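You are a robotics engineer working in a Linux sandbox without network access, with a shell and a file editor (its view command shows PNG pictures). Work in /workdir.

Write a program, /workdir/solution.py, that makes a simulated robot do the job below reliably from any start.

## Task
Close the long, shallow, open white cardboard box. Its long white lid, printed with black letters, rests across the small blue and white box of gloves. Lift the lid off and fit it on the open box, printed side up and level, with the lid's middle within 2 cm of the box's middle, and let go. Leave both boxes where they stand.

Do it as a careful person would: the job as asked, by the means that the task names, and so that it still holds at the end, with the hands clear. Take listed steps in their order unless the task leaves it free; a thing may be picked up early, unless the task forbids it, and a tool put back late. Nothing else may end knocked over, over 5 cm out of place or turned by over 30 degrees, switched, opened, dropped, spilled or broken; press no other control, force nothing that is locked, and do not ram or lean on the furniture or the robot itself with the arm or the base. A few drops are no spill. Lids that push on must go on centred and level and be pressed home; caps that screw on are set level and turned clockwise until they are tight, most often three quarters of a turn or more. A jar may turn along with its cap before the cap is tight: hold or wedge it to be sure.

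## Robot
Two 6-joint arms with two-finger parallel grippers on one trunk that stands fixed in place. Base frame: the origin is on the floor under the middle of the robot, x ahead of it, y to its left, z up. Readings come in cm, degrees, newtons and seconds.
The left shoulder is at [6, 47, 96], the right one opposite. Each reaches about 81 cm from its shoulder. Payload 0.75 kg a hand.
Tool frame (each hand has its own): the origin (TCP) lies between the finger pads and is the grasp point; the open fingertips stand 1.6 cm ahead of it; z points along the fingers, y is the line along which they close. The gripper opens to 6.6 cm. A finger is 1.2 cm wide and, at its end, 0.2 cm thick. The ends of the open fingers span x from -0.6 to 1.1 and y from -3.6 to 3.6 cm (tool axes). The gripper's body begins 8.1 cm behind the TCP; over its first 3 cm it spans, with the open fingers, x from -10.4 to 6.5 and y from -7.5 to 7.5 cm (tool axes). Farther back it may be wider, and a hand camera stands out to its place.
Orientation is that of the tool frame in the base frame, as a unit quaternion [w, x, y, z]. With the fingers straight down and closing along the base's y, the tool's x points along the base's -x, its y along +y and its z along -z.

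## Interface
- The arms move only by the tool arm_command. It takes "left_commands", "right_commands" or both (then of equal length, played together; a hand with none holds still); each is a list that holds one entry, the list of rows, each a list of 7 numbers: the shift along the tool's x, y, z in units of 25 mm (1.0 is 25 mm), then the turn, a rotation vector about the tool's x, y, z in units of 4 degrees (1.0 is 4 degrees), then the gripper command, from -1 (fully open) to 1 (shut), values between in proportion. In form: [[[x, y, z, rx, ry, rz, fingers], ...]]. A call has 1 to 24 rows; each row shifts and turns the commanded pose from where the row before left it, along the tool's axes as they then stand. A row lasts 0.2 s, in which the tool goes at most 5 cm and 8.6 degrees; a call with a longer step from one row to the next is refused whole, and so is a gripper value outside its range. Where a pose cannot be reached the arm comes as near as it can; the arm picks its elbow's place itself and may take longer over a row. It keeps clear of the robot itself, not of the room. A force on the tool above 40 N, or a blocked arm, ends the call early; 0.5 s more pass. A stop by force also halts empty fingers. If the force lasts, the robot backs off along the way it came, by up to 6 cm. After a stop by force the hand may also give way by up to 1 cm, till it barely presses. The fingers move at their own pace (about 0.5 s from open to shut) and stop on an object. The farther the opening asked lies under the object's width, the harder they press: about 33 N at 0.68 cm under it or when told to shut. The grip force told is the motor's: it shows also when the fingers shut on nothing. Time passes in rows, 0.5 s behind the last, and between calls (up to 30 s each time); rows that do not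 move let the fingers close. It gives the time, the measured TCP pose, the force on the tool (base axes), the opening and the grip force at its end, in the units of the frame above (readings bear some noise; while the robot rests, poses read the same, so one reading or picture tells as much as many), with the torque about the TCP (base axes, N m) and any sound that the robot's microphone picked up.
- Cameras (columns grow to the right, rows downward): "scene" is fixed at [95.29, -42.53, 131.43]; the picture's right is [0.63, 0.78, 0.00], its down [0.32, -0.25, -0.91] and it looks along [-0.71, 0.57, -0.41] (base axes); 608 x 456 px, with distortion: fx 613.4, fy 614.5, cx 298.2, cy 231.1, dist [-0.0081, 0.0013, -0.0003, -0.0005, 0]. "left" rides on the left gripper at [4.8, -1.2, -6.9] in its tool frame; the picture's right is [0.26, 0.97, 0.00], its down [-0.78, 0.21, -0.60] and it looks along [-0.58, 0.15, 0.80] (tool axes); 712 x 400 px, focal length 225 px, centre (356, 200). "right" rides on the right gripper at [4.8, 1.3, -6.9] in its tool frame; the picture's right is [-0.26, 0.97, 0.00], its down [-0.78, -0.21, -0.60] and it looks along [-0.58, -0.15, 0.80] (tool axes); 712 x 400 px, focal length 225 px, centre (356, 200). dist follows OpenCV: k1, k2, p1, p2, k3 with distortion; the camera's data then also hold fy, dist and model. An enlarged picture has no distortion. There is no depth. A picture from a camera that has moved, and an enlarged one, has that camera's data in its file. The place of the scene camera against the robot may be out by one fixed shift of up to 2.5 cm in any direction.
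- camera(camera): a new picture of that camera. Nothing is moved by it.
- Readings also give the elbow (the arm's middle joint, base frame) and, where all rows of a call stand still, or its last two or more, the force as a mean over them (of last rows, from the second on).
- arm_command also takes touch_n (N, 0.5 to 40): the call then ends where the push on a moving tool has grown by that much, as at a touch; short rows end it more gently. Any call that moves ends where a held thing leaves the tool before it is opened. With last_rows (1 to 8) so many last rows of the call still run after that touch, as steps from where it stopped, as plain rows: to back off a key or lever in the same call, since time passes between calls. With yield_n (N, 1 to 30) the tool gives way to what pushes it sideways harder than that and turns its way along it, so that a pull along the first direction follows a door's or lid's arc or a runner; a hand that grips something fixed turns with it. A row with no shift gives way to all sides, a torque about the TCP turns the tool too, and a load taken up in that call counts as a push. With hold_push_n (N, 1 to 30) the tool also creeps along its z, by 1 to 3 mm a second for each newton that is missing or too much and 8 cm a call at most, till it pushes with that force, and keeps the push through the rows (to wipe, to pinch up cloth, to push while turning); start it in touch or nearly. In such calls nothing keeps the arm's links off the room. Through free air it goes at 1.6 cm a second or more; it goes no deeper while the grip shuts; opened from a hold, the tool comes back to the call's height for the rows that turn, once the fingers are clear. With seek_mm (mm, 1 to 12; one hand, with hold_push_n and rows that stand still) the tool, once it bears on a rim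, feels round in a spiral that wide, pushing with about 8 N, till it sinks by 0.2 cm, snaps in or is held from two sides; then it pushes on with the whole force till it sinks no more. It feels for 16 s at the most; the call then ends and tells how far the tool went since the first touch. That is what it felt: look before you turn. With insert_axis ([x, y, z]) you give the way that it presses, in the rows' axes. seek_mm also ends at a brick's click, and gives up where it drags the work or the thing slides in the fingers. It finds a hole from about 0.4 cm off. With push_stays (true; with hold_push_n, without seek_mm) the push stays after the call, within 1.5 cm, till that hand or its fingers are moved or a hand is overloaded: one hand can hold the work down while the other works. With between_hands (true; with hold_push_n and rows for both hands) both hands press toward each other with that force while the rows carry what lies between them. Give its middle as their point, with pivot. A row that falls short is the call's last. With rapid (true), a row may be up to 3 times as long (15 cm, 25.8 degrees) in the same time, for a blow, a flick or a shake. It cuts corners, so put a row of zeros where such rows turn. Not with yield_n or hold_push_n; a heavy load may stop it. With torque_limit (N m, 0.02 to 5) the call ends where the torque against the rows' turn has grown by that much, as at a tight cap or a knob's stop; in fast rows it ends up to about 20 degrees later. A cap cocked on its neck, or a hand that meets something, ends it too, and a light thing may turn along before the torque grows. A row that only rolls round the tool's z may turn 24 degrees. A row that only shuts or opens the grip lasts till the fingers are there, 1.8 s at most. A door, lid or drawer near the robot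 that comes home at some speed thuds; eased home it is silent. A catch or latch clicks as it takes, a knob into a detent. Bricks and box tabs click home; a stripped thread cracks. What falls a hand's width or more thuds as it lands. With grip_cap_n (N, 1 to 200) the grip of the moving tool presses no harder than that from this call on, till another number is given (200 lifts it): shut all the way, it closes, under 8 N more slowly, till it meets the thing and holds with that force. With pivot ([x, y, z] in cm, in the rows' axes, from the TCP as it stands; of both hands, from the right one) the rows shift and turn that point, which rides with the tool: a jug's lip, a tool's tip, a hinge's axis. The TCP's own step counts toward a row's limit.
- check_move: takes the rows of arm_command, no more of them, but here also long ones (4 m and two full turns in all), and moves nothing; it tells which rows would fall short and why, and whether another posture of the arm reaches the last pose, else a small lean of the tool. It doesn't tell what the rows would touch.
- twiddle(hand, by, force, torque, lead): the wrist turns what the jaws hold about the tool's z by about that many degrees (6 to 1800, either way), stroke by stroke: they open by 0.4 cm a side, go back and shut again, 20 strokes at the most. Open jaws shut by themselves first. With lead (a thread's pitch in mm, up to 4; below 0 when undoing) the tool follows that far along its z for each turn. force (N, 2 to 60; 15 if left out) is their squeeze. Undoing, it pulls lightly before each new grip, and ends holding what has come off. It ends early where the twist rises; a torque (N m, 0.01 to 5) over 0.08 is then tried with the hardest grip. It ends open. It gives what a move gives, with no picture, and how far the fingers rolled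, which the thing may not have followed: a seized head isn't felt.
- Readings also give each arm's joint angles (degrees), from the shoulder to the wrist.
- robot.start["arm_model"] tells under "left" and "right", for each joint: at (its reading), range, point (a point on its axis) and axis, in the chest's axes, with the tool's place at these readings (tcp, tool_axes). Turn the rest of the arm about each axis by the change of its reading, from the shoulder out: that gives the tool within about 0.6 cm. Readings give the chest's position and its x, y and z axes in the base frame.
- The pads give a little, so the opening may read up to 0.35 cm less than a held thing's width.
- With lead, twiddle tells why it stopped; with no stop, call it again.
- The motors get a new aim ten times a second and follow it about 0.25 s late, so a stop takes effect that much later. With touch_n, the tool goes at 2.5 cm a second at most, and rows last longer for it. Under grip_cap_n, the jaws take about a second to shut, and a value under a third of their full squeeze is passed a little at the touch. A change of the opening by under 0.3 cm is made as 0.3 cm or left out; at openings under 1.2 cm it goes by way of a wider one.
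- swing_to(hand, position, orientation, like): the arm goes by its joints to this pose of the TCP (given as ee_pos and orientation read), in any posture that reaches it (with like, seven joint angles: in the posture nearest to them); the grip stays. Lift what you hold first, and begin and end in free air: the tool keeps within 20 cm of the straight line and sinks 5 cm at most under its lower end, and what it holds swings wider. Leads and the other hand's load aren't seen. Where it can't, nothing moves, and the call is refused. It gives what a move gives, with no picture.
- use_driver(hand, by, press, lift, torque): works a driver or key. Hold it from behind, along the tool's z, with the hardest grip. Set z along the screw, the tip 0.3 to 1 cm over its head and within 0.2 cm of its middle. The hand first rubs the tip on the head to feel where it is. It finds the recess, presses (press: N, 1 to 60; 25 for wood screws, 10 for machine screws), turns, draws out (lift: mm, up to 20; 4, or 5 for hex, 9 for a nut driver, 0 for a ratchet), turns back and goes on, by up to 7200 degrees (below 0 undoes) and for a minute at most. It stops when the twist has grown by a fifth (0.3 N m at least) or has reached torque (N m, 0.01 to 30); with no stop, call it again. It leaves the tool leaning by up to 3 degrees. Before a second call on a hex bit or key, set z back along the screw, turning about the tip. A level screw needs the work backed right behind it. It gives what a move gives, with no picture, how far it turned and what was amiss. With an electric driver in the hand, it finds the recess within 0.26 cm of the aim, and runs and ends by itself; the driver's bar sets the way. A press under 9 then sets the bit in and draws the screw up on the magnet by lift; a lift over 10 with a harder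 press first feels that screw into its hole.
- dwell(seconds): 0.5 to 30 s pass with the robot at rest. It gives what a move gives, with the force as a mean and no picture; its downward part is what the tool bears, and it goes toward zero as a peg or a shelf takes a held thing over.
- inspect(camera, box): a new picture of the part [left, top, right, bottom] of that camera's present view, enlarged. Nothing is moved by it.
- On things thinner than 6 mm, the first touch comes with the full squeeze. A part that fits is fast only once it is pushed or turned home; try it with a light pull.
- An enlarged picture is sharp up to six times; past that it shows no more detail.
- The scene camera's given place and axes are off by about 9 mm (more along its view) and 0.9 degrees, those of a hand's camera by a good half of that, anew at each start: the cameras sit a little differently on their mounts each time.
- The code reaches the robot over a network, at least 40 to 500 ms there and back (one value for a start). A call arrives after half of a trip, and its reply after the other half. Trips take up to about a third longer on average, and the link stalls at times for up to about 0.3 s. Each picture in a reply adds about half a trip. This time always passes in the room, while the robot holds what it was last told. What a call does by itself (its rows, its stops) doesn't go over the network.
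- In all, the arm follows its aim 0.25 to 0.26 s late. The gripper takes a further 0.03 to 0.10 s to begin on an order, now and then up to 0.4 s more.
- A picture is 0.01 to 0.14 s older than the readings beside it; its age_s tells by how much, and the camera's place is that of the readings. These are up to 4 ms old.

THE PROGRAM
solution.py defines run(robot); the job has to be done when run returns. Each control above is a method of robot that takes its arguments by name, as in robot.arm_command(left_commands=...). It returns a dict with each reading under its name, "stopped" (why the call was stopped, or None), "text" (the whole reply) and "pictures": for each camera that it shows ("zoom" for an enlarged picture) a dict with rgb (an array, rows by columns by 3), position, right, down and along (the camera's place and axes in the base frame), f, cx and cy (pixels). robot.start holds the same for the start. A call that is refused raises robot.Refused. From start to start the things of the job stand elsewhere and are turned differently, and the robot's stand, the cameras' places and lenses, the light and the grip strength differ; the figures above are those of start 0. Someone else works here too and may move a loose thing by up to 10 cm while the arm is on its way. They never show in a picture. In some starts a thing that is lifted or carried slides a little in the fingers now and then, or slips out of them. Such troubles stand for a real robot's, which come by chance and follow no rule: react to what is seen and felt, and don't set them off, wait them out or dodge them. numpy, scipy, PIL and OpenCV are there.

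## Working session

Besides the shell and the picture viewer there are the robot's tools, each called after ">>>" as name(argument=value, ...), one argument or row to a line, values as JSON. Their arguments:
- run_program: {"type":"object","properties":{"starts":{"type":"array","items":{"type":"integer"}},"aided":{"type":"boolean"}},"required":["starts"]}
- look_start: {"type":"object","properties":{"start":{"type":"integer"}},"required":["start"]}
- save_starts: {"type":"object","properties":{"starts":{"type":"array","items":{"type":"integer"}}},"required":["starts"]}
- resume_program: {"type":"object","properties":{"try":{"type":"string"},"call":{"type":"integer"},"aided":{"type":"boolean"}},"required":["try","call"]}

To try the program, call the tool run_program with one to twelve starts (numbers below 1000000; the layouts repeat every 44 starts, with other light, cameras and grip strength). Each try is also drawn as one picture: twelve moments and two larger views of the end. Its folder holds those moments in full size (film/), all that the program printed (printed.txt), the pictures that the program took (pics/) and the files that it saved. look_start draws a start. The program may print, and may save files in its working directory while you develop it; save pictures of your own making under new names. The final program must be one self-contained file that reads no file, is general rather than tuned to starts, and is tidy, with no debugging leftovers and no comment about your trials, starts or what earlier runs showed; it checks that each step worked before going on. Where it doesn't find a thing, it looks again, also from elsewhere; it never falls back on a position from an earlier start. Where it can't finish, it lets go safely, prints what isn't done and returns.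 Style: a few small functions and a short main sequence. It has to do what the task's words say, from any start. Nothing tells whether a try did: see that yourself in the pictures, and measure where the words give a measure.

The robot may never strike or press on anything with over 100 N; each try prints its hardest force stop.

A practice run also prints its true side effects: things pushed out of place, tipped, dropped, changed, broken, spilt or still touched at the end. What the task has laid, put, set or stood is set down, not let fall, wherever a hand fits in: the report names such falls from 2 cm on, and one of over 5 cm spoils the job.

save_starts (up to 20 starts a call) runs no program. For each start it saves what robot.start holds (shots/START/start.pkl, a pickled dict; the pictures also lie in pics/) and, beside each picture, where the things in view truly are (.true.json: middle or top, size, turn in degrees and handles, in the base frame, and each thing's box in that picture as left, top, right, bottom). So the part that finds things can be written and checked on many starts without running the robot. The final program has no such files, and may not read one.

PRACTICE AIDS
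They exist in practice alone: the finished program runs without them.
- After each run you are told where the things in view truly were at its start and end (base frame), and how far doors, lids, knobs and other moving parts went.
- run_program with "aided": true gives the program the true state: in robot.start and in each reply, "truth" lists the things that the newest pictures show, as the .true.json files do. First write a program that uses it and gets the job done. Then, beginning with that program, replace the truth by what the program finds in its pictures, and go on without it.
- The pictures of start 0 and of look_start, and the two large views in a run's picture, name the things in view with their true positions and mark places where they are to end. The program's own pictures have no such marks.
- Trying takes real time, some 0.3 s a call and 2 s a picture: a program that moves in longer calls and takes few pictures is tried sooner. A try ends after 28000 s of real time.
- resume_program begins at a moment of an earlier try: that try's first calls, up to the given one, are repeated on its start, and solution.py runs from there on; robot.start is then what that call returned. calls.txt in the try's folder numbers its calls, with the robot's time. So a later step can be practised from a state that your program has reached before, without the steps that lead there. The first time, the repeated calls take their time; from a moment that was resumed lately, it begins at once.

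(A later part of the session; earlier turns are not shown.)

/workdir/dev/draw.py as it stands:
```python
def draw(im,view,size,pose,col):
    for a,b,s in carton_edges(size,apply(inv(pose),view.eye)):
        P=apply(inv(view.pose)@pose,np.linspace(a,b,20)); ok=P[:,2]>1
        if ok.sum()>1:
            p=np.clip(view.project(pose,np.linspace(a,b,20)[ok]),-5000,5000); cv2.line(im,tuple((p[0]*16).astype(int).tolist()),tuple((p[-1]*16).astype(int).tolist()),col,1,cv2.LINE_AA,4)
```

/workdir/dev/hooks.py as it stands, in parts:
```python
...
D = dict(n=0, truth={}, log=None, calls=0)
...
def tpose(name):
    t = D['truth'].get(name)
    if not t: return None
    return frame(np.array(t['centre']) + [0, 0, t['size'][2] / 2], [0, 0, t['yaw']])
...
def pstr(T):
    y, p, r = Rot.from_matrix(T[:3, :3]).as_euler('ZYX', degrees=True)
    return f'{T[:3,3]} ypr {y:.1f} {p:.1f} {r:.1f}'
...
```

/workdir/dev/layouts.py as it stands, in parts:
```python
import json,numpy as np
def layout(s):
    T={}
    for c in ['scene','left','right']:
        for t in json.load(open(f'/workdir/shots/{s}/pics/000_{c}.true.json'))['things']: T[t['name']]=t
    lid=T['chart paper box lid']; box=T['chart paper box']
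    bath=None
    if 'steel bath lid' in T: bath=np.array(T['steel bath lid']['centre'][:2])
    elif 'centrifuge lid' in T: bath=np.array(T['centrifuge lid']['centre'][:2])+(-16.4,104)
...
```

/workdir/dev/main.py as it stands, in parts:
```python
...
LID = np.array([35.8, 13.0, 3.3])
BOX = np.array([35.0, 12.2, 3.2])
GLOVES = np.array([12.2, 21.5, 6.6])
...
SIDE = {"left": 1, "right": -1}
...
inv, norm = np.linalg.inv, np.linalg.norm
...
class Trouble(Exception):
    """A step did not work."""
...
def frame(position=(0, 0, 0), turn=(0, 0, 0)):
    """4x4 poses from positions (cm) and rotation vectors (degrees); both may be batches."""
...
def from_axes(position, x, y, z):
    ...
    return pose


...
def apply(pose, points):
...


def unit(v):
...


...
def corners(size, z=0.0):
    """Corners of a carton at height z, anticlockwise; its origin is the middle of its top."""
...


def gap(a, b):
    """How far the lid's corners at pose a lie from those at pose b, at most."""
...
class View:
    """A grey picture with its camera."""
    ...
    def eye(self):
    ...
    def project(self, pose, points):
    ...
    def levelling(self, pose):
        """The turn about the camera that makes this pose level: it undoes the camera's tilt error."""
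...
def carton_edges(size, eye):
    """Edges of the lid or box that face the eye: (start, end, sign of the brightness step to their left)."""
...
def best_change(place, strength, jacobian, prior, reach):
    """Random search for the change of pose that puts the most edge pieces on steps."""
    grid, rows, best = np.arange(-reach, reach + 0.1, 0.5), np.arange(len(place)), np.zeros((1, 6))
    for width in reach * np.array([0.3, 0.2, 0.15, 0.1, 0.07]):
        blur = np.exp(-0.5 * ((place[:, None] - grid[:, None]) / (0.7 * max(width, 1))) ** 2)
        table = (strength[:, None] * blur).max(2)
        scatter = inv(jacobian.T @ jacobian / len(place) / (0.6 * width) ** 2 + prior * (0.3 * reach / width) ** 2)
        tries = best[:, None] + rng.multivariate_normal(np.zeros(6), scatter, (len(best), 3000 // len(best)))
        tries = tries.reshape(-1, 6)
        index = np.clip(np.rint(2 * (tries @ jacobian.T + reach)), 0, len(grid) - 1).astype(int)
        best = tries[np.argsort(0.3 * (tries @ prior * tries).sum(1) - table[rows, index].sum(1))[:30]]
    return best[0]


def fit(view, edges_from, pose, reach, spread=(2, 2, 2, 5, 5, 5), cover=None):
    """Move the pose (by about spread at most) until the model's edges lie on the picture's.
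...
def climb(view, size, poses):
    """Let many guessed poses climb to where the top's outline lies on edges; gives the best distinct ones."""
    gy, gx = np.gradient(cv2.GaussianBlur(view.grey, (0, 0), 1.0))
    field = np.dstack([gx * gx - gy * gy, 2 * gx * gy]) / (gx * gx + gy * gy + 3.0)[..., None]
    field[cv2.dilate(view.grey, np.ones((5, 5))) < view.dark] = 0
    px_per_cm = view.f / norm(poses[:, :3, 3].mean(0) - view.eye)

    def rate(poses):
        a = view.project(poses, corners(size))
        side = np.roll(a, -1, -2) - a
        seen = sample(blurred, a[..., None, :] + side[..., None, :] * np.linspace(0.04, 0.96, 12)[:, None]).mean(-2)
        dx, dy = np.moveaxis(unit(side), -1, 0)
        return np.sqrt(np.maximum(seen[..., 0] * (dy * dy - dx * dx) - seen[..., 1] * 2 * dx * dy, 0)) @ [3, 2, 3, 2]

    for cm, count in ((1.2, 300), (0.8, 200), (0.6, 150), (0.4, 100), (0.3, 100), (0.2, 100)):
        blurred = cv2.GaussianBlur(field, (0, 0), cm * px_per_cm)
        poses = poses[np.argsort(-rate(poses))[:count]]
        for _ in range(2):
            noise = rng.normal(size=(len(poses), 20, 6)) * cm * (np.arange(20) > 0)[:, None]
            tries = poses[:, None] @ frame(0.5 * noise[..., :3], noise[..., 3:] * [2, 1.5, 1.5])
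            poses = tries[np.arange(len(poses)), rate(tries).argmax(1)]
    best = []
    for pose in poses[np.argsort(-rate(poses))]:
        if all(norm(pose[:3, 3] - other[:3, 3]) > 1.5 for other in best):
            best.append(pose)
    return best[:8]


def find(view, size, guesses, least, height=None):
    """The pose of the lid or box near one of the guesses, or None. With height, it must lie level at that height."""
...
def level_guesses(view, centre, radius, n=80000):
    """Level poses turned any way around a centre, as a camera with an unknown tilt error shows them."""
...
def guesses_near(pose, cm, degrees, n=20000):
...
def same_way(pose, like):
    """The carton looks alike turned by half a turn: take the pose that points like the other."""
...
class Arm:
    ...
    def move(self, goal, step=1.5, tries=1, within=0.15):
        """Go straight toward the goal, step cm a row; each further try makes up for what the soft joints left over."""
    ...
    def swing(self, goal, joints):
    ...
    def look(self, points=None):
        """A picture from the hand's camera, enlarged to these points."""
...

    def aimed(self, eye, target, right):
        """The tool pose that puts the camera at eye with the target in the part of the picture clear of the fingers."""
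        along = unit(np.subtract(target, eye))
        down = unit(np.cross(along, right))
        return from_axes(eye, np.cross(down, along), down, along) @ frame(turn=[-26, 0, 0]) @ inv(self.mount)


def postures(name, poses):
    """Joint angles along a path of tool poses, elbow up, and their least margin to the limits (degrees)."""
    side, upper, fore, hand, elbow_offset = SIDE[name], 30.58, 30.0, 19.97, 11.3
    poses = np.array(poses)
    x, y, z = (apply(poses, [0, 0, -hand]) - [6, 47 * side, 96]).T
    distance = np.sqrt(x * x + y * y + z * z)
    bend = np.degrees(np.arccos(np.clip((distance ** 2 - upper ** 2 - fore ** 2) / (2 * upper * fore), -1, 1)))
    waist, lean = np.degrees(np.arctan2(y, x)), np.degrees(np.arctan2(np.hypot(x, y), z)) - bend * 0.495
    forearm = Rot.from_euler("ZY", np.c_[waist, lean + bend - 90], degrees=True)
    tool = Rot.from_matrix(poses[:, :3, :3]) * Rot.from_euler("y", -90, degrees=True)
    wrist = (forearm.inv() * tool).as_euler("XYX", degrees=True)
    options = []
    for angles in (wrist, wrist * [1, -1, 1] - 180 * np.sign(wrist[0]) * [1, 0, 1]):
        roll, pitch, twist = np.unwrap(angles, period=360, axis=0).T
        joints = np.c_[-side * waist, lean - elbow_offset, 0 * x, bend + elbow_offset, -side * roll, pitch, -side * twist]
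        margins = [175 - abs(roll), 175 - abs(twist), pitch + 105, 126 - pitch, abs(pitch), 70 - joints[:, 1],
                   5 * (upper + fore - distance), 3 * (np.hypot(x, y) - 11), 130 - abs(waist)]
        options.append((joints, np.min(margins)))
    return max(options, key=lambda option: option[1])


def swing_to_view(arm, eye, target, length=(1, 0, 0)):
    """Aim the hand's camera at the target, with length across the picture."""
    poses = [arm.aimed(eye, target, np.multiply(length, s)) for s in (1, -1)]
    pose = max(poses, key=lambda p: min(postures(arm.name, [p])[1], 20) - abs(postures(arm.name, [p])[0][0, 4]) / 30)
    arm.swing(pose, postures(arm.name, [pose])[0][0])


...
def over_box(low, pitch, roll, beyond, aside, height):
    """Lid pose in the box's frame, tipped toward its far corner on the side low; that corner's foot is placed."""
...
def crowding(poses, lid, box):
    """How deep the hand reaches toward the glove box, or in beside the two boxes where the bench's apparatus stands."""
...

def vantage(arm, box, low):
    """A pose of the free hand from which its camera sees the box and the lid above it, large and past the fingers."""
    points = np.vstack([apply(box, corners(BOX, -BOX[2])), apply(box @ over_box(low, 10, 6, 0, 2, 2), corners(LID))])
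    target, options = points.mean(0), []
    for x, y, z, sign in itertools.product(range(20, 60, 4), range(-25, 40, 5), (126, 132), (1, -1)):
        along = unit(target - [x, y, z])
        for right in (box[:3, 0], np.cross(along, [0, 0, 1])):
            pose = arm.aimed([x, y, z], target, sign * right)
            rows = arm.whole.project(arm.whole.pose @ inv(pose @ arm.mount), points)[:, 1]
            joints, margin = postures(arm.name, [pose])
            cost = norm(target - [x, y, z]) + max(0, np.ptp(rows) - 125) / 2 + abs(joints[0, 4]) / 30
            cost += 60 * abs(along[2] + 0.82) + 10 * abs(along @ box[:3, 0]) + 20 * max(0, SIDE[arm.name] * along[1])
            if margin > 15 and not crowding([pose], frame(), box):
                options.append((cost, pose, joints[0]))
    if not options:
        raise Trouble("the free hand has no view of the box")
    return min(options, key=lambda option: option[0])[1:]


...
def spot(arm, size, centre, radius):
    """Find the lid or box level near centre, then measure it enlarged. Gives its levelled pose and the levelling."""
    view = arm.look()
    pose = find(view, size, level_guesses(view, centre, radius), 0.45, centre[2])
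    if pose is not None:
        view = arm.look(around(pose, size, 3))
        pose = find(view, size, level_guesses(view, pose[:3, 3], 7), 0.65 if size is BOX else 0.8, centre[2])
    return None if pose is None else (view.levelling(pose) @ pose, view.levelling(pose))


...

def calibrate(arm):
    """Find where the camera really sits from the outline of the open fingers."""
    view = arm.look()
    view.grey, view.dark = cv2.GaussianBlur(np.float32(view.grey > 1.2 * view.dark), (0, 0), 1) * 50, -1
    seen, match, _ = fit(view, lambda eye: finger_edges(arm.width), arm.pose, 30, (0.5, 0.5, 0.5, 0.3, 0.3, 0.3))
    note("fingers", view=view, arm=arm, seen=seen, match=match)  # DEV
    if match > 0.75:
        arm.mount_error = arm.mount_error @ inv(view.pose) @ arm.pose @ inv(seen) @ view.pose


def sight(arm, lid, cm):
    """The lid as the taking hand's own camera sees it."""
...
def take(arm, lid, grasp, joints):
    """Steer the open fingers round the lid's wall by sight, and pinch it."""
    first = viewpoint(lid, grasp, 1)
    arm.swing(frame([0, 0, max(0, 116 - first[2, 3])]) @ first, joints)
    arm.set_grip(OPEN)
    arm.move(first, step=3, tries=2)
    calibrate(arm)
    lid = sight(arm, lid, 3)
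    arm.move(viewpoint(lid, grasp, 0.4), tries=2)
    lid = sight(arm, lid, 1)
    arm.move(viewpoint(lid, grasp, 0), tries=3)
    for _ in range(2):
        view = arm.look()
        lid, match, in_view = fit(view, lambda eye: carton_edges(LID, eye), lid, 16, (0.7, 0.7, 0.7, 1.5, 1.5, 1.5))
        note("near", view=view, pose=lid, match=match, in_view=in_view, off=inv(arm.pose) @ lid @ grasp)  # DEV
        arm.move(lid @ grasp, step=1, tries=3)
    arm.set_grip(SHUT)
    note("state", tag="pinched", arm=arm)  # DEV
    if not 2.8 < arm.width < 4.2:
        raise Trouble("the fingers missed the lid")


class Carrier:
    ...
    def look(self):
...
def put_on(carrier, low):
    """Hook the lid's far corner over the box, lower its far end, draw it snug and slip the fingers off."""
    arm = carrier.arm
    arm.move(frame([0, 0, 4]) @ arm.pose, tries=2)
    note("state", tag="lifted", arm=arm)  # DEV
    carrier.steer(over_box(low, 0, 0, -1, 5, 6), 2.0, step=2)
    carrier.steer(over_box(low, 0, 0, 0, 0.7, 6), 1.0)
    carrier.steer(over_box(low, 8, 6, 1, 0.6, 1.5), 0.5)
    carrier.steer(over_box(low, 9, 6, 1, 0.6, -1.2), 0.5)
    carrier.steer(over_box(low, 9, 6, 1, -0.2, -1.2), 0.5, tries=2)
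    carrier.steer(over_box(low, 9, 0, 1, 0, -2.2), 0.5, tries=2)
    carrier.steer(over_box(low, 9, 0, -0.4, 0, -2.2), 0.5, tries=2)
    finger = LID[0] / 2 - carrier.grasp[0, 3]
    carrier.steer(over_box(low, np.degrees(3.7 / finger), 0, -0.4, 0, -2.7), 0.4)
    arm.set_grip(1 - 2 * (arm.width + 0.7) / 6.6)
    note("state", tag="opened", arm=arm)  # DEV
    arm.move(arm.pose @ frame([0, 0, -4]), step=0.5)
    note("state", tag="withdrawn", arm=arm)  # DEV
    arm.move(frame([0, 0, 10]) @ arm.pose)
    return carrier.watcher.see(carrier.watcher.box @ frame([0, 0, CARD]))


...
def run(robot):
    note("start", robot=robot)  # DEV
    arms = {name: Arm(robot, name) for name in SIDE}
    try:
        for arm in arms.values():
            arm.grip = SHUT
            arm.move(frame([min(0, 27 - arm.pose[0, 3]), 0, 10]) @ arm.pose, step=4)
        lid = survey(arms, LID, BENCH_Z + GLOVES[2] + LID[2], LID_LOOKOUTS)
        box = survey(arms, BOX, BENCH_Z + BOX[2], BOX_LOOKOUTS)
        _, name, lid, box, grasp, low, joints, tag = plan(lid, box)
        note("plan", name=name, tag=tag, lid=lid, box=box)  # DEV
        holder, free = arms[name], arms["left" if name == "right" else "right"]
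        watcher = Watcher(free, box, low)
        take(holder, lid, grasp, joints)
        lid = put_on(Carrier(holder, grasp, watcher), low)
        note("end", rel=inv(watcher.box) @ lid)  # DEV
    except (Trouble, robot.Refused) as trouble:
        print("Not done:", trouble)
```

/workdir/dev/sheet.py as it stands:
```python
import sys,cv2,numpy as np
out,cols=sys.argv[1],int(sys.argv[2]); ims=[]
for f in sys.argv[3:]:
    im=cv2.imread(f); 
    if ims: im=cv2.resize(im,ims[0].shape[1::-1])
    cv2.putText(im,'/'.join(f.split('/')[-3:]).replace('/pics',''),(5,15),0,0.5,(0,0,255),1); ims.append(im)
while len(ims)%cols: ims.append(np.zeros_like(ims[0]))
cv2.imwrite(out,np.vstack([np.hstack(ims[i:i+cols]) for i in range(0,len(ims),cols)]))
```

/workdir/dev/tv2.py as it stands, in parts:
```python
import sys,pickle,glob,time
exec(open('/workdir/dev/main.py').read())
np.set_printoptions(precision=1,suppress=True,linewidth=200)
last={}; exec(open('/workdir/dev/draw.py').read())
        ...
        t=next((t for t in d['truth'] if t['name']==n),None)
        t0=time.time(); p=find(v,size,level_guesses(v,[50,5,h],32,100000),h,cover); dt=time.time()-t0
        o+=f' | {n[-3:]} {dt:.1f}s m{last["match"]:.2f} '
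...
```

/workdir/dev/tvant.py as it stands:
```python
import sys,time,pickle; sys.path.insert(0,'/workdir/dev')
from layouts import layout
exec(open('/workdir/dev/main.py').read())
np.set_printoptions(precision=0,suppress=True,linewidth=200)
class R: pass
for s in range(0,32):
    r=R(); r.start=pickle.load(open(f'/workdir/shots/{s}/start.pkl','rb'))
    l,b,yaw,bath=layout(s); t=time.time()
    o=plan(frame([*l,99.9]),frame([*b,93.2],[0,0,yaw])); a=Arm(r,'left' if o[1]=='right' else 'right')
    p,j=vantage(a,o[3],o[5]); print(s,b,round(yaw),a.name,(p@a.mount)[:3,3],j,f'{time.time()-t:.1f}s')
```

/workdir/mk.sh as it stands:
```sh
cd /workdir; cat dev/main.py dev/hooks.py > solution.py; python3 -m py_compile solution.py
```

```bash
cd /workdir; cat runs/008_start0/log.txt; cat runs/008_start1/log.txt;  python3 dev/sheet.py /tmp/a.png 2 runs/008_start0/d0[6-9]*.jpg runs/008_start0/d1*.jpg
```

```text
[lid [54.0, -5.1, 98.2] y0.0 t0 z[96.6, 99.9]] [box [44.8, 19.5, 91.6] y-170.0 t0 z[90.0, 93.2]]
1 find lid m0.93 [53.6  -5.24 99.31] ypr 0.4 0.3 0.2
2 find lid m0.95 [53.61 -5.18 99.23] ypr 0.4 0.2 -0.0
3 find box m0.77 [44.42 19.42 92.58] ypr 10.9 0.3 -0.6
4 find box m0.89 [44.42 19.34 92.59] ypr 10.7 0.3 -0.4
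plan left (((np.float64(-17.9), 4), 0, 1), np.float64(27.730025194367727), 0) [53.74 -5.17 99.31] ypr 0.4 0.0 -0.0 [44.53 19.63 92.86] ypr 10.7 0.0 -0.0
5 find box m0.77 [44.44 19.41 92.59] ypr 10.9 0.6 -0.2
6 find box m0.88 [44.43 19.35 92.62] ypr 10.7 0.2 -0.4
7 fingers m0.94 [-0.25 -0.16  0.71] ypr 0.5 -0.0 -0.2
8 find lid m0.79 [ 57.29   0.74 107.52] ypr 6.1 7.0 5.0
9 find lid m0.81 [ 60.33   4.34 111.07] ypr 3.5 8.7 4.6
10 near m0.62 v0.91 off [ 0.01 -0.67  3.92] ypr 2.8 0.4 -0.1
11 near m0.45 v0.95 off [-0.   -0.77  0.66] ypr -0.7 1.5 0.0
pinched 28.6 [ 43.14   7.5  111.  ] w 0.0 25.8 [lid [54.0, -5.1, 98.2] y0.0 t0 z[96.6, 99.9]] [box [44.8, 19.5, 91.6] y-170.0 t0 z[90.0, 93.2]]
[lid [49.0, -12.0, 98.2] y0.0 t0 z[96.6, 99.9]] [box [45.3, 19.5, 91.6] y13.0 t0 z[90.0, 93.2]]
1 find lid m0.00 
2 find lid m0.92 [ 48.43 -11.01  99.93] ypr -1.9 -0.5 2.0
3 find lid m0.88 [ 48.51 -11.    99.79] ypr -1.9 -0.5 2.2
4 find box m0.72 [45.4  20.19 92.99] ypr 9.9 0.8 1.2
5 find box m0.83 [45.49 20.05 93.11] ypr 10.3 1.2 0.6
plan right (((np.float64(-17.9), 0), 20, 1), np.float64(23.161272461997413), 0) [ 48.15 -12.39  99.52] ypr -1.9 -0.0 0.0 [46.31 19.84 93.  ] ypr 10.3 0.0 0.0
6 find box m0.80 [42.84 18.19 91.88] ypr 12.8 3.5 -1.8
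7 find box m0.82 [42.84 18.22 92.  ] ypr 12.8 3.6 -1.9
8 fingers m0.97 [ 0.1  -0.67  0.13] ypr -0.1 -0.1 0.1
9 find lid m0.92 [ 48.69 -13.75  99.67] ypr -3.2 -0.0 0.5
10 find lid m0.86 [ 49.03 -13.37 100.25] ypr -2.0 -0.8 2.2
11 near m0.87 v0.91 off [0.3  0.3  3.33] ypr 0.3 0.2 -0.6
12 near m0.86 v0.86 off [ 0.42 -0.02  0.11] ypr 0.1 -0.6 0.7
pinched 33.3 [ 31.15 -12.09  98.88] w 3.46 24.3 [lid [49.0, -12.0, 98.3] y0.0 t1 z[96.5, 100.1]] [box [45.3, 19.5, 91.6] y13.0 t0 z[90.0, 93.2]]
lifted 35.4 [ 31.13 -12.08 102.8 ] w 3.22 23.6 [lid [48.9, -11.9, 100.7] y0.0 t6 z[97.1, 104.4]] [box [45.3, 19.5, 91.6] y13.0 t0 z[90.0, 93.2]]
13 find lid m0.62 [ 45.27  16.84 102.16] ypr 14.2 9.0 -4.3
13 find lid m0.67 [ 45.25  16.74 101.96] ypr 14.5 8.3 -4.0
```

View /tmp/a.png

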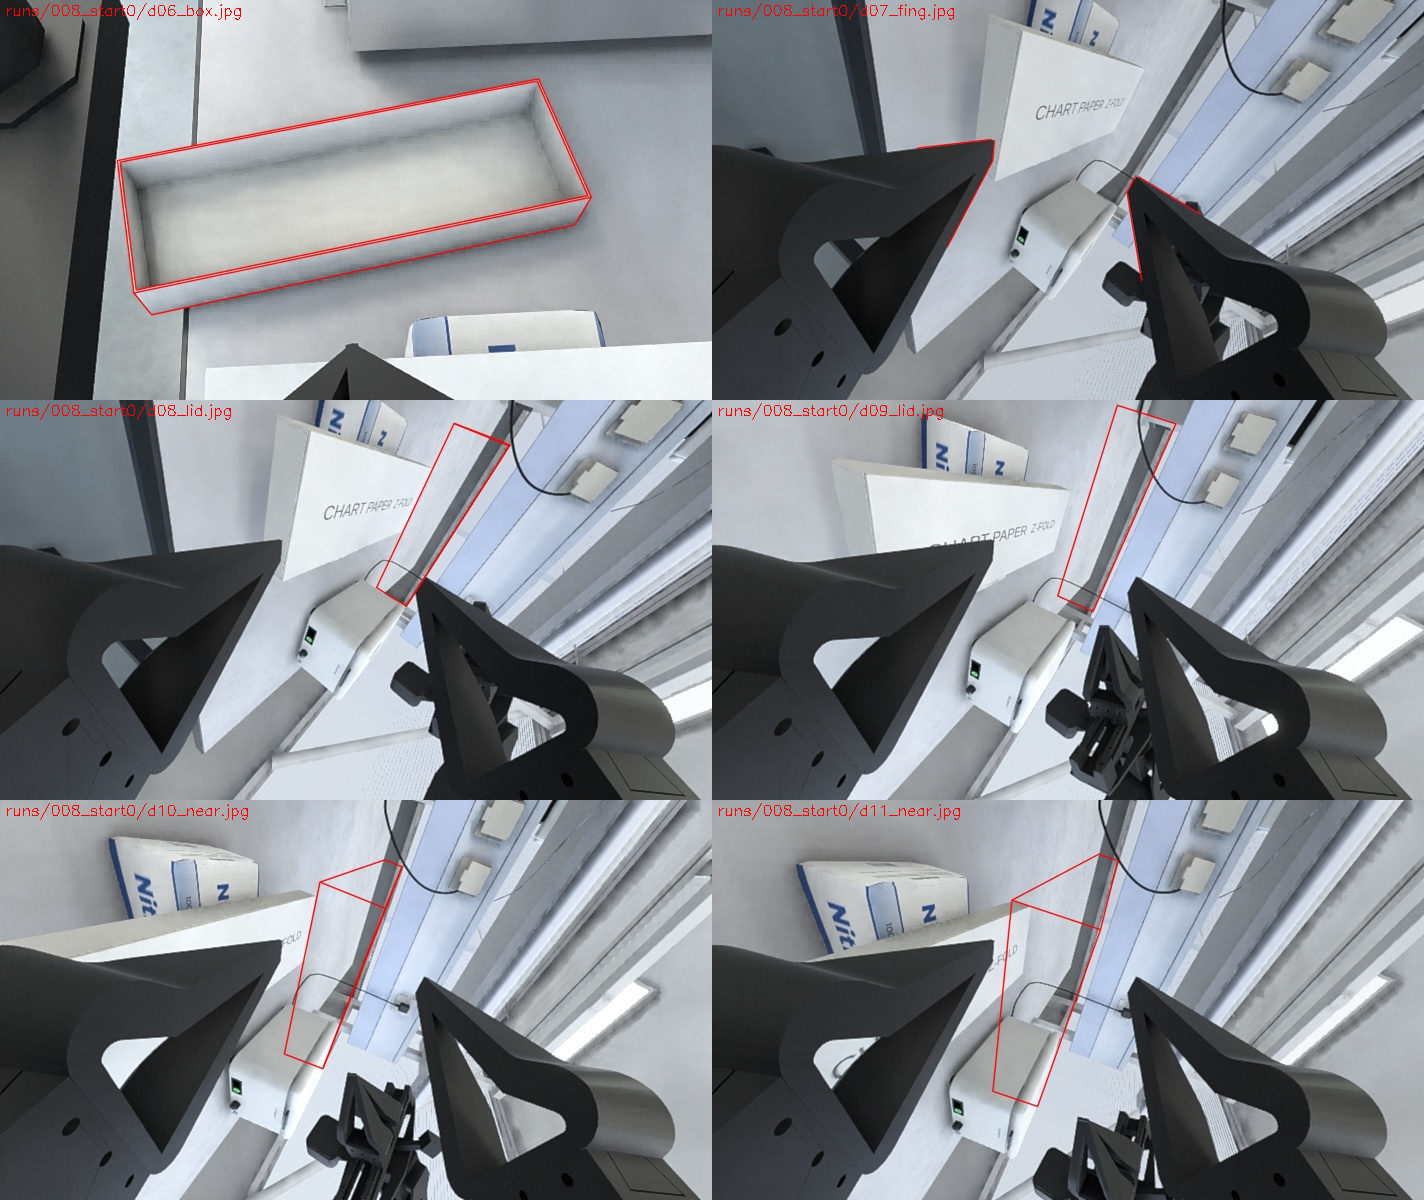

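```bash
cd /workdir; python3 dev/sheet.py /tmp/a.png 2 runs/008_start1/d01*.jpg runs/008_start1/d0[79]*.jpg runs/008_start1/d1[123]*.jpg
```

```text
(no output)
```

View /tmp/a.png

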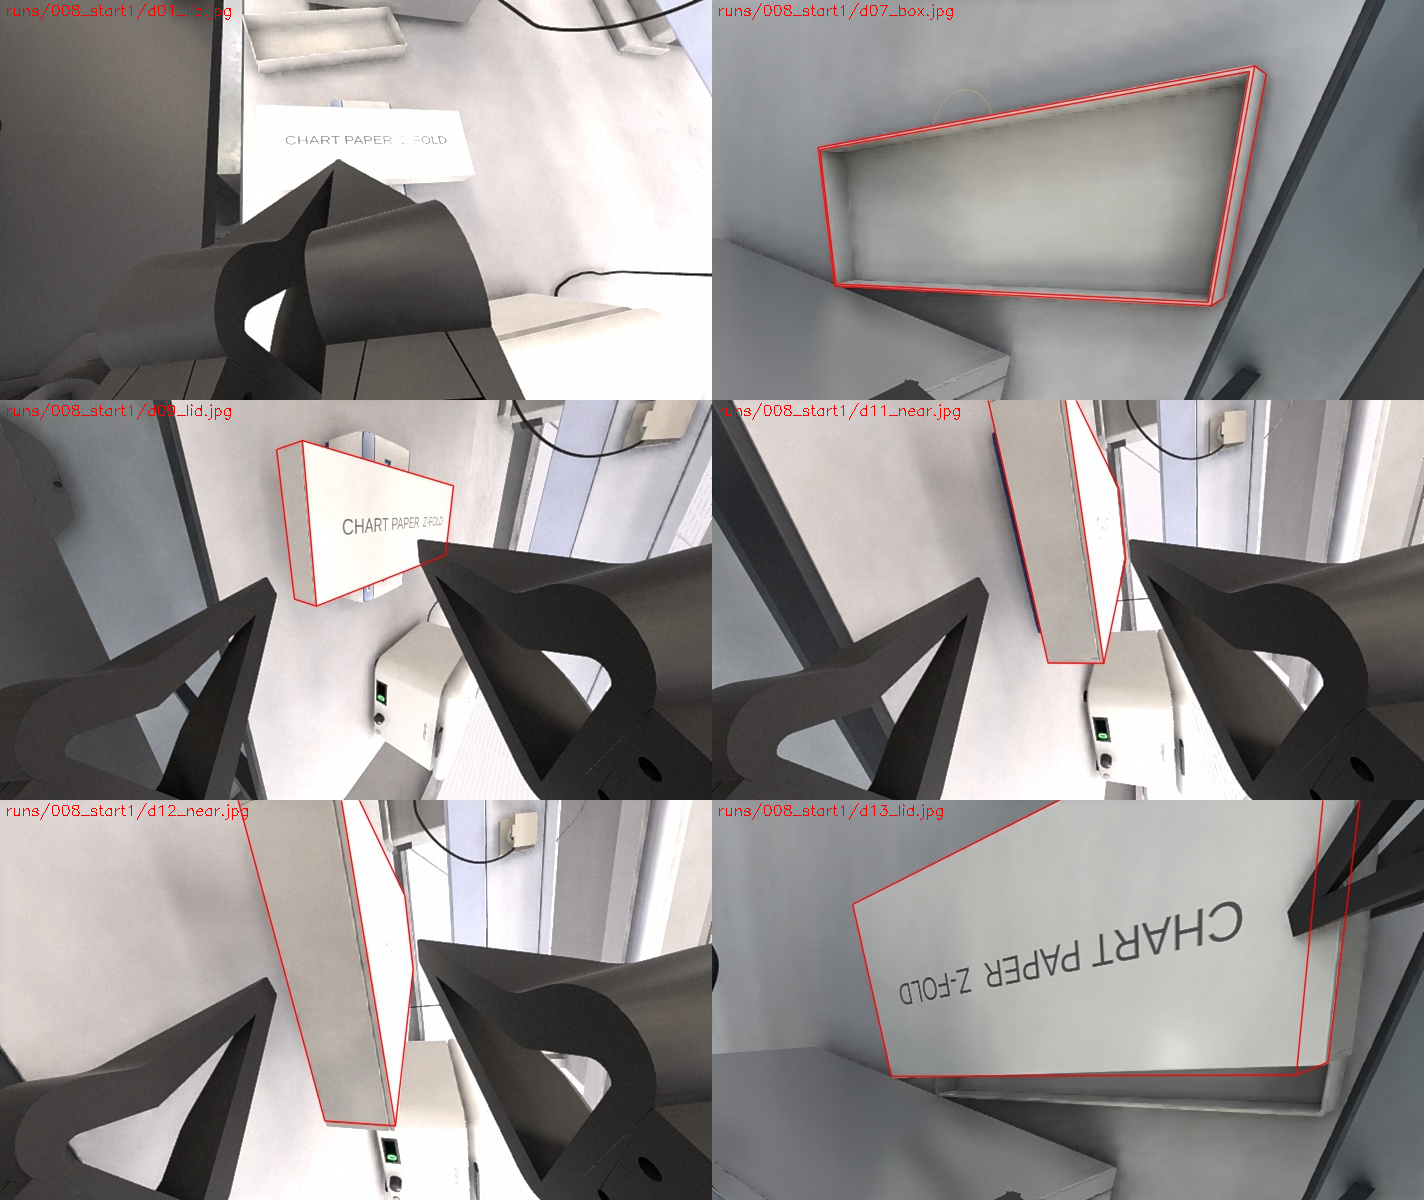

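```bash
cd /workdir; python3 - <<'E'
s=open('dev/main.py').read()
s=s.replace('''    field = np.dstack([gx * gx - gy * gy, 2 * gx * gy]) / (gx * gx + gy * gy + 3.0)[..., None]
''','''    power = 1 if size is LID else 2  # the lid is a bright face; the box's rim is a line, so its steps count either way
    field = ((gx + 1j * gy) / np.sqrt(gx * gx + gy * gy + 3.0)) ** power
    field = np.dstack([field.real, field.imag]).astype(np.float32)
''')
s=s.replace('''        dx, dy = np.moveaxis(unit(side), -1, 0)
        return np.sqrt(np.maximum(seen[..., 0] * (dy * dy - dx * dx) - seen[..., 1] * 2 * dx * dy, 0)) @ [3, 2, 3, 2]
''','''        inward = (unit(side) @ [-1j, 1]) ** power
        return np.sqrt(np.maximum(seen[..., 0] * inward.real + seen[..., 1] * inward.imag, 0)) @ [3, 2, 3, 2]
''')
s=s.replace("field[cv2.dilate(view.grey, np.ones((5, 5))) < view.dark] = 0","field[cv2.dilate(view.grey, np.ones((5, 5))) < view.dark] = 0")
open('dev/main.py','w').write(s)
E
cat > dev/refind.py <<'E'
import sys,pickle,glob,time
exec(open('/workdir/dev/main.py').read()); exec(open('/workdir/dev/hooks.py').read()); last={}
def note(w,**k): last.update(k)
def load(f):
    d=pickle.load(open(f,'rb')); v=View(d['pic'],np.eye(4)); v.pose=d['pose']; D['truth']=d['truth']; return v,d
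E
cat > /tmp/t.py <<'E'
exec(open('/workdir/dev/refind.py').read())
for f in ['runs/008_start0/d08_lid.pkl','runs/008_start1/d09_lid.pkl','runs/008_start1/d10_lid.pkl','runs/008_start1/d01_lid.pkl','runs/008_start1/d13_lid.pkl']:
    v,d=load(f); T=tpose('chart paper box lid')
    for cm in (1,3):
        p=find(v,LID,guesses_near(T,cm,2*cm),0.5); print(f,last['match'],pstr(last['pose']))
E
python3 /tmp/t.py; sed -i 's/,h,cover); dt/,0.45,h); dt/' dev/tv2.py; python3 dev/tv2.py 'runs/006_*/r?.pkl' 'runs/006_*/l?.pkl' 'runs/007_*/[rl][bl].pkl' | cut -d'|' -f1,2
```

```text
runs/008_start0/d08_lid.pkl 0.9053778025218432 [53.69 -3.87 96.82] ypr -1.0 4.4 4.2
runs/008_start0/d08_lid.pkl 0.9049927596439907 [53.68 -3.85 96.84] ypr -0.9 4.4 4.2
runs/008_start1/d09_lid.pkl 0.9156645684539491 [ 48.69 -13.75  99.67] ypr -3.2 -0.0 0.5
runs/008_start1/d09_lid.pkl 0.9157560074017406 [ 48.69 -13.75  99.67] ypr -3.2 -0.0 0.5
runs/008_start1/d10_lid.pkl 0.8500310674863597 [ 49.03 -13.38 100.26] ypr -2.0 -0.8 2.2
runs/008_start1/d10_lid.pkl 0.8687542234599648 [ 48.86 -13.36 100.31] ypr -2.5 -0.6 1.9
runs/008_start1/d01_lid.pkl 0.7597268630911316 [ 47.24 -13.67 101.59] ypr -2.5 2.5 2.2
runs/008_start1/d01_lid.pkl 0.7596726048834613 [ 47.23 -13.65 101.57] ypr -2.5 2.4 2.2
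runs/008_start1/d13_lid.pkl 0.7082866430264201 [ 45.37  16.66 101.76] ypr 15.1 7.9 -3.7
runs/008_start1/d13_lid.pkl 0.8812115861034302 [ 44.53  16.45 101.84] ypr 15.2 6.3 -3.5
006_start0/l1 | lid 0.6s m0.70 err[-25.3   7.7   0.6] 85.5 
006_start0/l2 | lid 0.5s m0.62 err[-27.5  10.6  -1.1] 85.6 
006_start0/r1 | lid 0.5s m0.96 err[-0.3 -0.3 -0.6] 0.2 
006_start0/r2 | lid 0.5s m0.85 err[-0.6 -1.1 -0.5] -0.8 
006_start0/r3 | lid 0.6s m0.61 err[12.5 10.6 -2.8] -89.1 
006_start18/l1 | lid 0.5s m0.54 err[-17.3  11.7   1.6] -89.1 
006_start18/l2 | lid 0.6s m0.56 err[-20.9  26.3  -1.1] -88.6 
006_start18/r1 | lid 0.5s m0.77 err[ 3.4 -1.4  0. ] 1.0 
006_start18/r2 | lid 0.5s m0.90 err[ 4.1 -1.  -0.1] -3.2 
006_start18/r3 | lid 0.5s m0.55 err[-21.3  35.9   0.9] -89.1 
006_start25/l1 | lid 0.5s m0.93 err[ 0.3  0.4 -0.7] 1.0 
006_start25/l2 | lid 0.5s m0.93 err[ 0.6  0.3 -0.2] 0.6 
006_start25/r1 | lid 0.6s m0.91 err[ 0.6 -0.6 -0.4] -1.7 
006_start25/r2 | lid 0.5s m0.86 err[-0.8 -0.8 -0.1] -1.5 
006_start25/r3 | lid 0.5s m0.87 err[ 0.1 -0.1 -0.3] -1.4 
006_start28/l1 | lid 0.4s m0.60 err[-37.9  21.4  -1. ] -89.8 
006_start28/l2 | lid 0.4s m0.58 err[-30.1  18.7  -1.1] -89.6 
006_start28/r1 | lid 0.5s m0.94 err[-0.8  0.4 -0.5] 1.0 
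006_start28/r2 | lid 0.4s m0.94 err[-0.5  0.8 -0.5] 1.1 
006_start28/r3 | lid 0.4s m0.46 err[-2.4 29.1  2.3] 41.0 
006_start4/l1 | lid 0.4s m0.79 err[-6.3  0.4 -0.2] 0.4 
006_start4/l2 | lid 0.5s m0.95 err[-1.3  0.4 -0.6] -0.2 
006_start4/r1 | lid 0.4s m0.91 err[ 0.6  0.4 -0.2] -0.3 
006_start4/r2 | lid 0.6s m0.80 err[ 0.7 -0.8  0.2] -1.9 
006_start4/r3 | lid 0.5s m0.41  
006_start9/l1 | lid 0.5s m0.82 err[-1.2  5.4 -0. ] 1.7 
006_start9/l2 | lid 0.5s m0.53 err[-21.6  18.2  -2.8] -87.6 
006_start9/r1 | lid 0.5s m0.96 err[ 0.3 -0.3 -1. ] -0.5 
006_start9/r2 | lid 0.5s m0.92 err[ 1.8 -1.2  0.4] -1.0 
006_start9/r3 | lid 0.5s m0.47 err[-21.9  26.7  -1. ] 89.8 
007_start1/lb | lid 0.5s m0.36  
007_start1/rb | lid 0.5s m0.54 err[-15.1  42.   -2.5] 89.2 
007_start1/rl | lid 0.5s m0.97 err[ 0.3 -0.5 -0.1] -2.9 
007_start13/lb | lid 0.5s m0.86 err[-0.1 -0.2 -0.1] -1.0 
007_start13/rb | lid 0.5s m0.42  
007_start13/rl | lid 0.5s m0.89 err[-1.3  1.  -1.3] 3.4 
007_start18/lb | lid 0.5s m0.51 err[-18.5  26.6   0.1] -88.4 
007_start18/rb | lid 0.5s m0.00  
007_start18/rl | lid 0.5s m0.90 err[ 0.9 -1.9 -1.4] -2.1 
007_start4/lb | lid 0.5s m0.60 err[-23.5   6.5   1.7] 88.3 
007_start4/rb | lid 0.5s m0.00  
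007_start4/rl | lid 0.5s m0.89 err[ 0.8  0.4 -0.2] -0.7 
```

```bash
cd /workdir; python3 - <<'E'
s=open('dev/main.py').read()
s=s.replace("if all(norm(pose[:3, 3] - other[:3, 3]) > 1.5 for other in best):","if len(best) < 10 and all(gap(pose, other) > 1.2 for other in best):").replace("    return best[:8]","    return best")
a=s.index("    def aimed(self"); b=s.index("def postures")
s=s[:a]+'''    def aimed(self, eye, points, right):
        """The tool pose that puts the camera at eye with the points high in the picture, clear of the fingers."""
        along = unit(np.mean(points, 0) - eye)
        down = unit(np.cross(along, right))
        camera = from_axes(eye, np.cross(down, along), down, along)
        highest = np.degrees(np.arctan2(*apply(inv(camera), points).T[1:])).min()
        return camera @ frame(turn=[max(-26, -39 - highest), 0, 0]) @ inv(self.mount)


'''+s[b:]
s=s.replace("poses = [arm.aimed(eye, target, np.multiply(length, s)) for s in (1, -1)]","poses = [arm.aimed(eye, [target], np.multiply(length, s)) for s in (1, -1)]")
a=s.index("def vantage("); b=s.index("def calibrate")
s=s[:a]+'''def stage(box, low):
    """The points that must be in view while the lid goes on."""
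    return np.vstack([apply(box, corners(BOX, -BOX[2])), apply(box @ over_box(low, 0, 0, -1, 3, 5.5), corners(LID))])


def vantage(arm, box, low):
    """A pose of the free hand from which its camera sees that stage, large and past the fingers."""
    points, options = stage(box, low), []
    for *eye, sign in itertools.product(range(20, 60, 4), range(-25, 40, 5), (127, 131, 135), (1, -1)):
        along = unit(points.mean(0) - eye)
        for right in (box[:3, 0], np.cross(along, [0, 0, 1])):
            pose = arm.aimed(eye, points, sign * right)
            lowest = arm.whole.project(arm.whole.pose @ inv(pose @ arm.mount), points)[:, 1].max()
            joints, margin = postures(arm.name, [pose])
            cost = norm(points.mean(0) - eye) + max(0, lowest - 160) / 2 + abs(joints[0, 4]) / 30
            cost += 60 * abs(along[2] + 0.82) + 10 * abs(along @ box[:3, 0]) + 20 * max(0, SIDE[arm.name] * along[1])
            if margin > 12 and not crowding([pose], frame(), box):
                options.append((cost, pose, joints[0]))
    if not options:
        raise Trouble("the free hand has no view of the box")
    return min(options, key=lambda option: option[0])[1:]


# ---------------------------------------------------------------- the job

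def around(pose, size, margin):
    return apply(pose, np.vstack([corners(size + 2 * margin, z) for z in (0, -size[2])]))


def spot(arm, size, centre, radius):
    """Find the lid or box lying level near centre, then measure it enlarged. Gives its pose and that view, or None."""
    for zoom in (around(frame(centre), np.zeros(3), 22), None):
        view = arm.look(zoom)
        pose = find(view, size, level_guesses(view, centre, radius), 0.45, centre[2])
        if pose is not None:
            view = arm.look(around(pose, size, 3))
            pose = find(view, size, level_guesses(view, pose[:3, 3], 7), 0.7 if size is BOX else 0.82, centre[2])
        if pose is not None:
            return pose, view
    return None, None


def survey(arms, size, height, lookouts):
    """Look over the bench from one place after another until the thing is found."""
    for name, eye, target in lookouts:
        swing_to_view(arms[name], eye, [*target, height])
        pose, view = spot(arms[name], size, np.array([*target, height]), 28)
        if view:
            return view.levelling(pose) @ pose
    raise Trouble("the %s is nowhere to be seen" % ("box" if size is BOX else "lid"))


class Watcher:
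    """The free hand, held still, whose camera measures the lid against the box."""

    def __init__(self, arm, box, low):
        self.arm = arm
        arm.swing(*vantage(arm, box, low))
        for again in (True, False):
            seen, view = spot(arm, BOX, box[:3, 3], 14)
            if not view:
                raise Trouble("the box is not where it was")
            seen = same_way(seen, box)
            if again:
                arm.move(arm.aimed(view.eye, stage(seen, low), (arm.pose @ arm.mount)[:3, 0]), tries=2)
        self.level = view.levelling(seen)
        self.box = self.level @ seen

    def see(self, expected):
        """The lid's pose; the box's is brought up to date too."""
        view = self.arm.look(np.vstack([around(self.box, BOX, 0), around(expected, LID, 1)]))
        view.pose = self.level @ view.pose
        for cm, least in ((1, 0.82), (2, 0.78), (3, 0.7)):
            lid = find(view, LID, guesses_near(expected, cm, 3 * cm), least)
            if lid is not None:
                break
        else:
            raise Trouble("the lid is not where it should be")
        box, match, in_view = fit(view, lambda eye: carton_edges(BOX, eye), self.box, 10, (0.5, 0.5, 0.02, 0.02, 0.02, 1), lid)
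        note("see", view=view, lid=lid, box=box, old=self.box, match=match, in_view=in_view)  # DEV
        return same_way(lid, expected)


'''+s[b:]
s=s.replace('''    view = arm.look()
    seen = find(view, LID, guesses_near(lid, cm, 2 * cm), 0.7)
''','''    view = arm.look(around(lid, LID, 2 * cm))
    seen = find(view, LID, guesses_near(lid, cm, 2 * cm), 0.72, lid_height)
''').replace("lid_height","BENCH_Z + GLOVES[2] + LID[2]").replace("lid = sight(arm, lid, 3)","lid = sight(arm, lid, 2)")
s=s.replace("over_box(low, 0, 0, -1, 5, 6), 2.0","over_box(low, 0, 0, -1, 3.5, 5.5), 2.0").replace("over_box(low, 0, 0, 0, 0.7, 6), 1.0","over_box(low, 0, 0, 0, 0.7, 5), 1.0")
open('dev/main.py','w').write(s)
E
sh mk.sh; python3 dev/tvant.py | awk 'NR%3==2'
```

```text
1 [45. 20.] 13 left [ 32.  15. 131.] [ 51.   1.   0.  57. -11.  98. 132.] 0.8s
4 [39. 19.] -22 left [ 20.  10. 127.] [ 73.   6.   0.  54. -27. 113. 107.] 0.8s
7 [52. 27.] 6 right [ 32.   5. 127.] [ 62.  23.   0.  46.  -6.  60. 137.] 0.8s
10 [50. 15.] -26 left [ 28.  10. 127.] [ 60.  10.   0.  50. -22. 100.  93.] 0.9s
13 [50. 18.] -21 left [ 28.  10. 127.] [ 62.  11.   0.  49. -26. 104.  97.] 0.9s
16 [47. 22.] -12 right [ 36.   0. 127.] [ 54.  17.   0.  54.  11.  62. 142.] 0.9s
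19 [57. 10.] -22 left [ 32.  15. 127.] [ 67.  13.   0.  54. -39.  94. -68.] 0.9s
22 [47. 14.] -26 left [ 24.  10. 127.] [ 66.   4.   0.  59. -25.  99.  99.] 0.8s
25 [36. 31.] -16 left [ 32.  25. 127.] [ 31.  -2.   0.  65.   3. 114.  91.] 0.8s
28 [63. 13.] -28 left [ 36.  15. 127.] [ 63.  16.   0.  53. -43.  92. -81.] 0.9s
31 [54. 31.] 2 right [ 40.   0. 127.] [ 48.  22.   0.  51.  22.  54. 123.] 0.8s
```

>>> run_program(
  starts=[0,1],
  aided=true,
)

```text
start 0: the program ran to its end; ended at 15 s after 16 calls; force stops 0; side effects: none; picture: runs/009_start0/film.png
truly, at the start (base frame, cm): chart paper box lid middle [54.0, -5.1, 98.2], turned 0.0 degrees; chart paper box middle [44.8, 19.5, 91.6], turned -170.0 degrees; box of nitrile gloves middle [54.0, -5.1, 93.3], turned -90.0 degrees; steel bath lid middle [56.5, 56.0, 120.7], turned -90.0 degrees
truly, at the end (base frame, cm): chart paper box lid middle [54.0, -5.1, 98.2], turned 0.0 degrees; chart paper box middle [44.8, 19.5, 91.6], turned -170.0 degrees; box of nitrile gloves middle [54.0, -5.1, 93.3], turned -90.0 degrees; steel bath lid middle [56.5, 56.0, 120.7], turned -90.0 degrees
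truly, parts that move: centrifuge lid turns from 0 (shut) to 100 (open) degrees: -0 at the start, -0 to -0 on the way, -0 at the end; centrifuge speed knob turns from 0 (shut) to 270 (open) degrees: 0 at the start, 0 to 0 on the way, 0 at the end
Not done: it found no way there; nothing moved

start 1: the program ran to its end; ended at 85 s after 86 calls; force stops 0; side effects: none; picture: runs/009_start1/film.png
truly, at the start (base frame, cm): chart paper box lid middle [49.0, -12.0, 98.2], turned 0.0 degrees; chart paper box middle [45.3, 19.5, 91.6], turned 13.0 degrees; centrifuge power button middle [53.7, -61.4, 92.6], slid to -0.0 (shut 0.0, open 0.2); centrifuge lid middle [67.9, -53.0, 107.6], turned to -0.0 degrees (shut 0.0, open 100.0); box of nitrile gloves middle [49.0, -12.0, 93.3], turned -90.0 degrees; centrifuge middle [68.2, -53.0, 98.0], turned -90.0 degrees; steel bath lid middle [51.5, 51.0, 120.7], turned -90.0 degrees
truly, at the end (base frame, cm): chart paper box lid middle [44.3, 19.0, 94.9], turned 11.0 degrees; chart paper box middle [43.0, 18.6, 91.6], turned 13.0 degrees; box of nitrile gloves middle [49.0, -12.0, 93.3], turned -90.0 degrees
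truly, parts that move: centrifuge power button slides from 0 (shut) to 2 (open) mm: -0 at the start, -0 to -0 on the way, -0 at the end; centrifuge lid turns from 0 (shut) to 100 (open) degrees: -0 at the start, -0 to -0 on the way, -0 at the end
```

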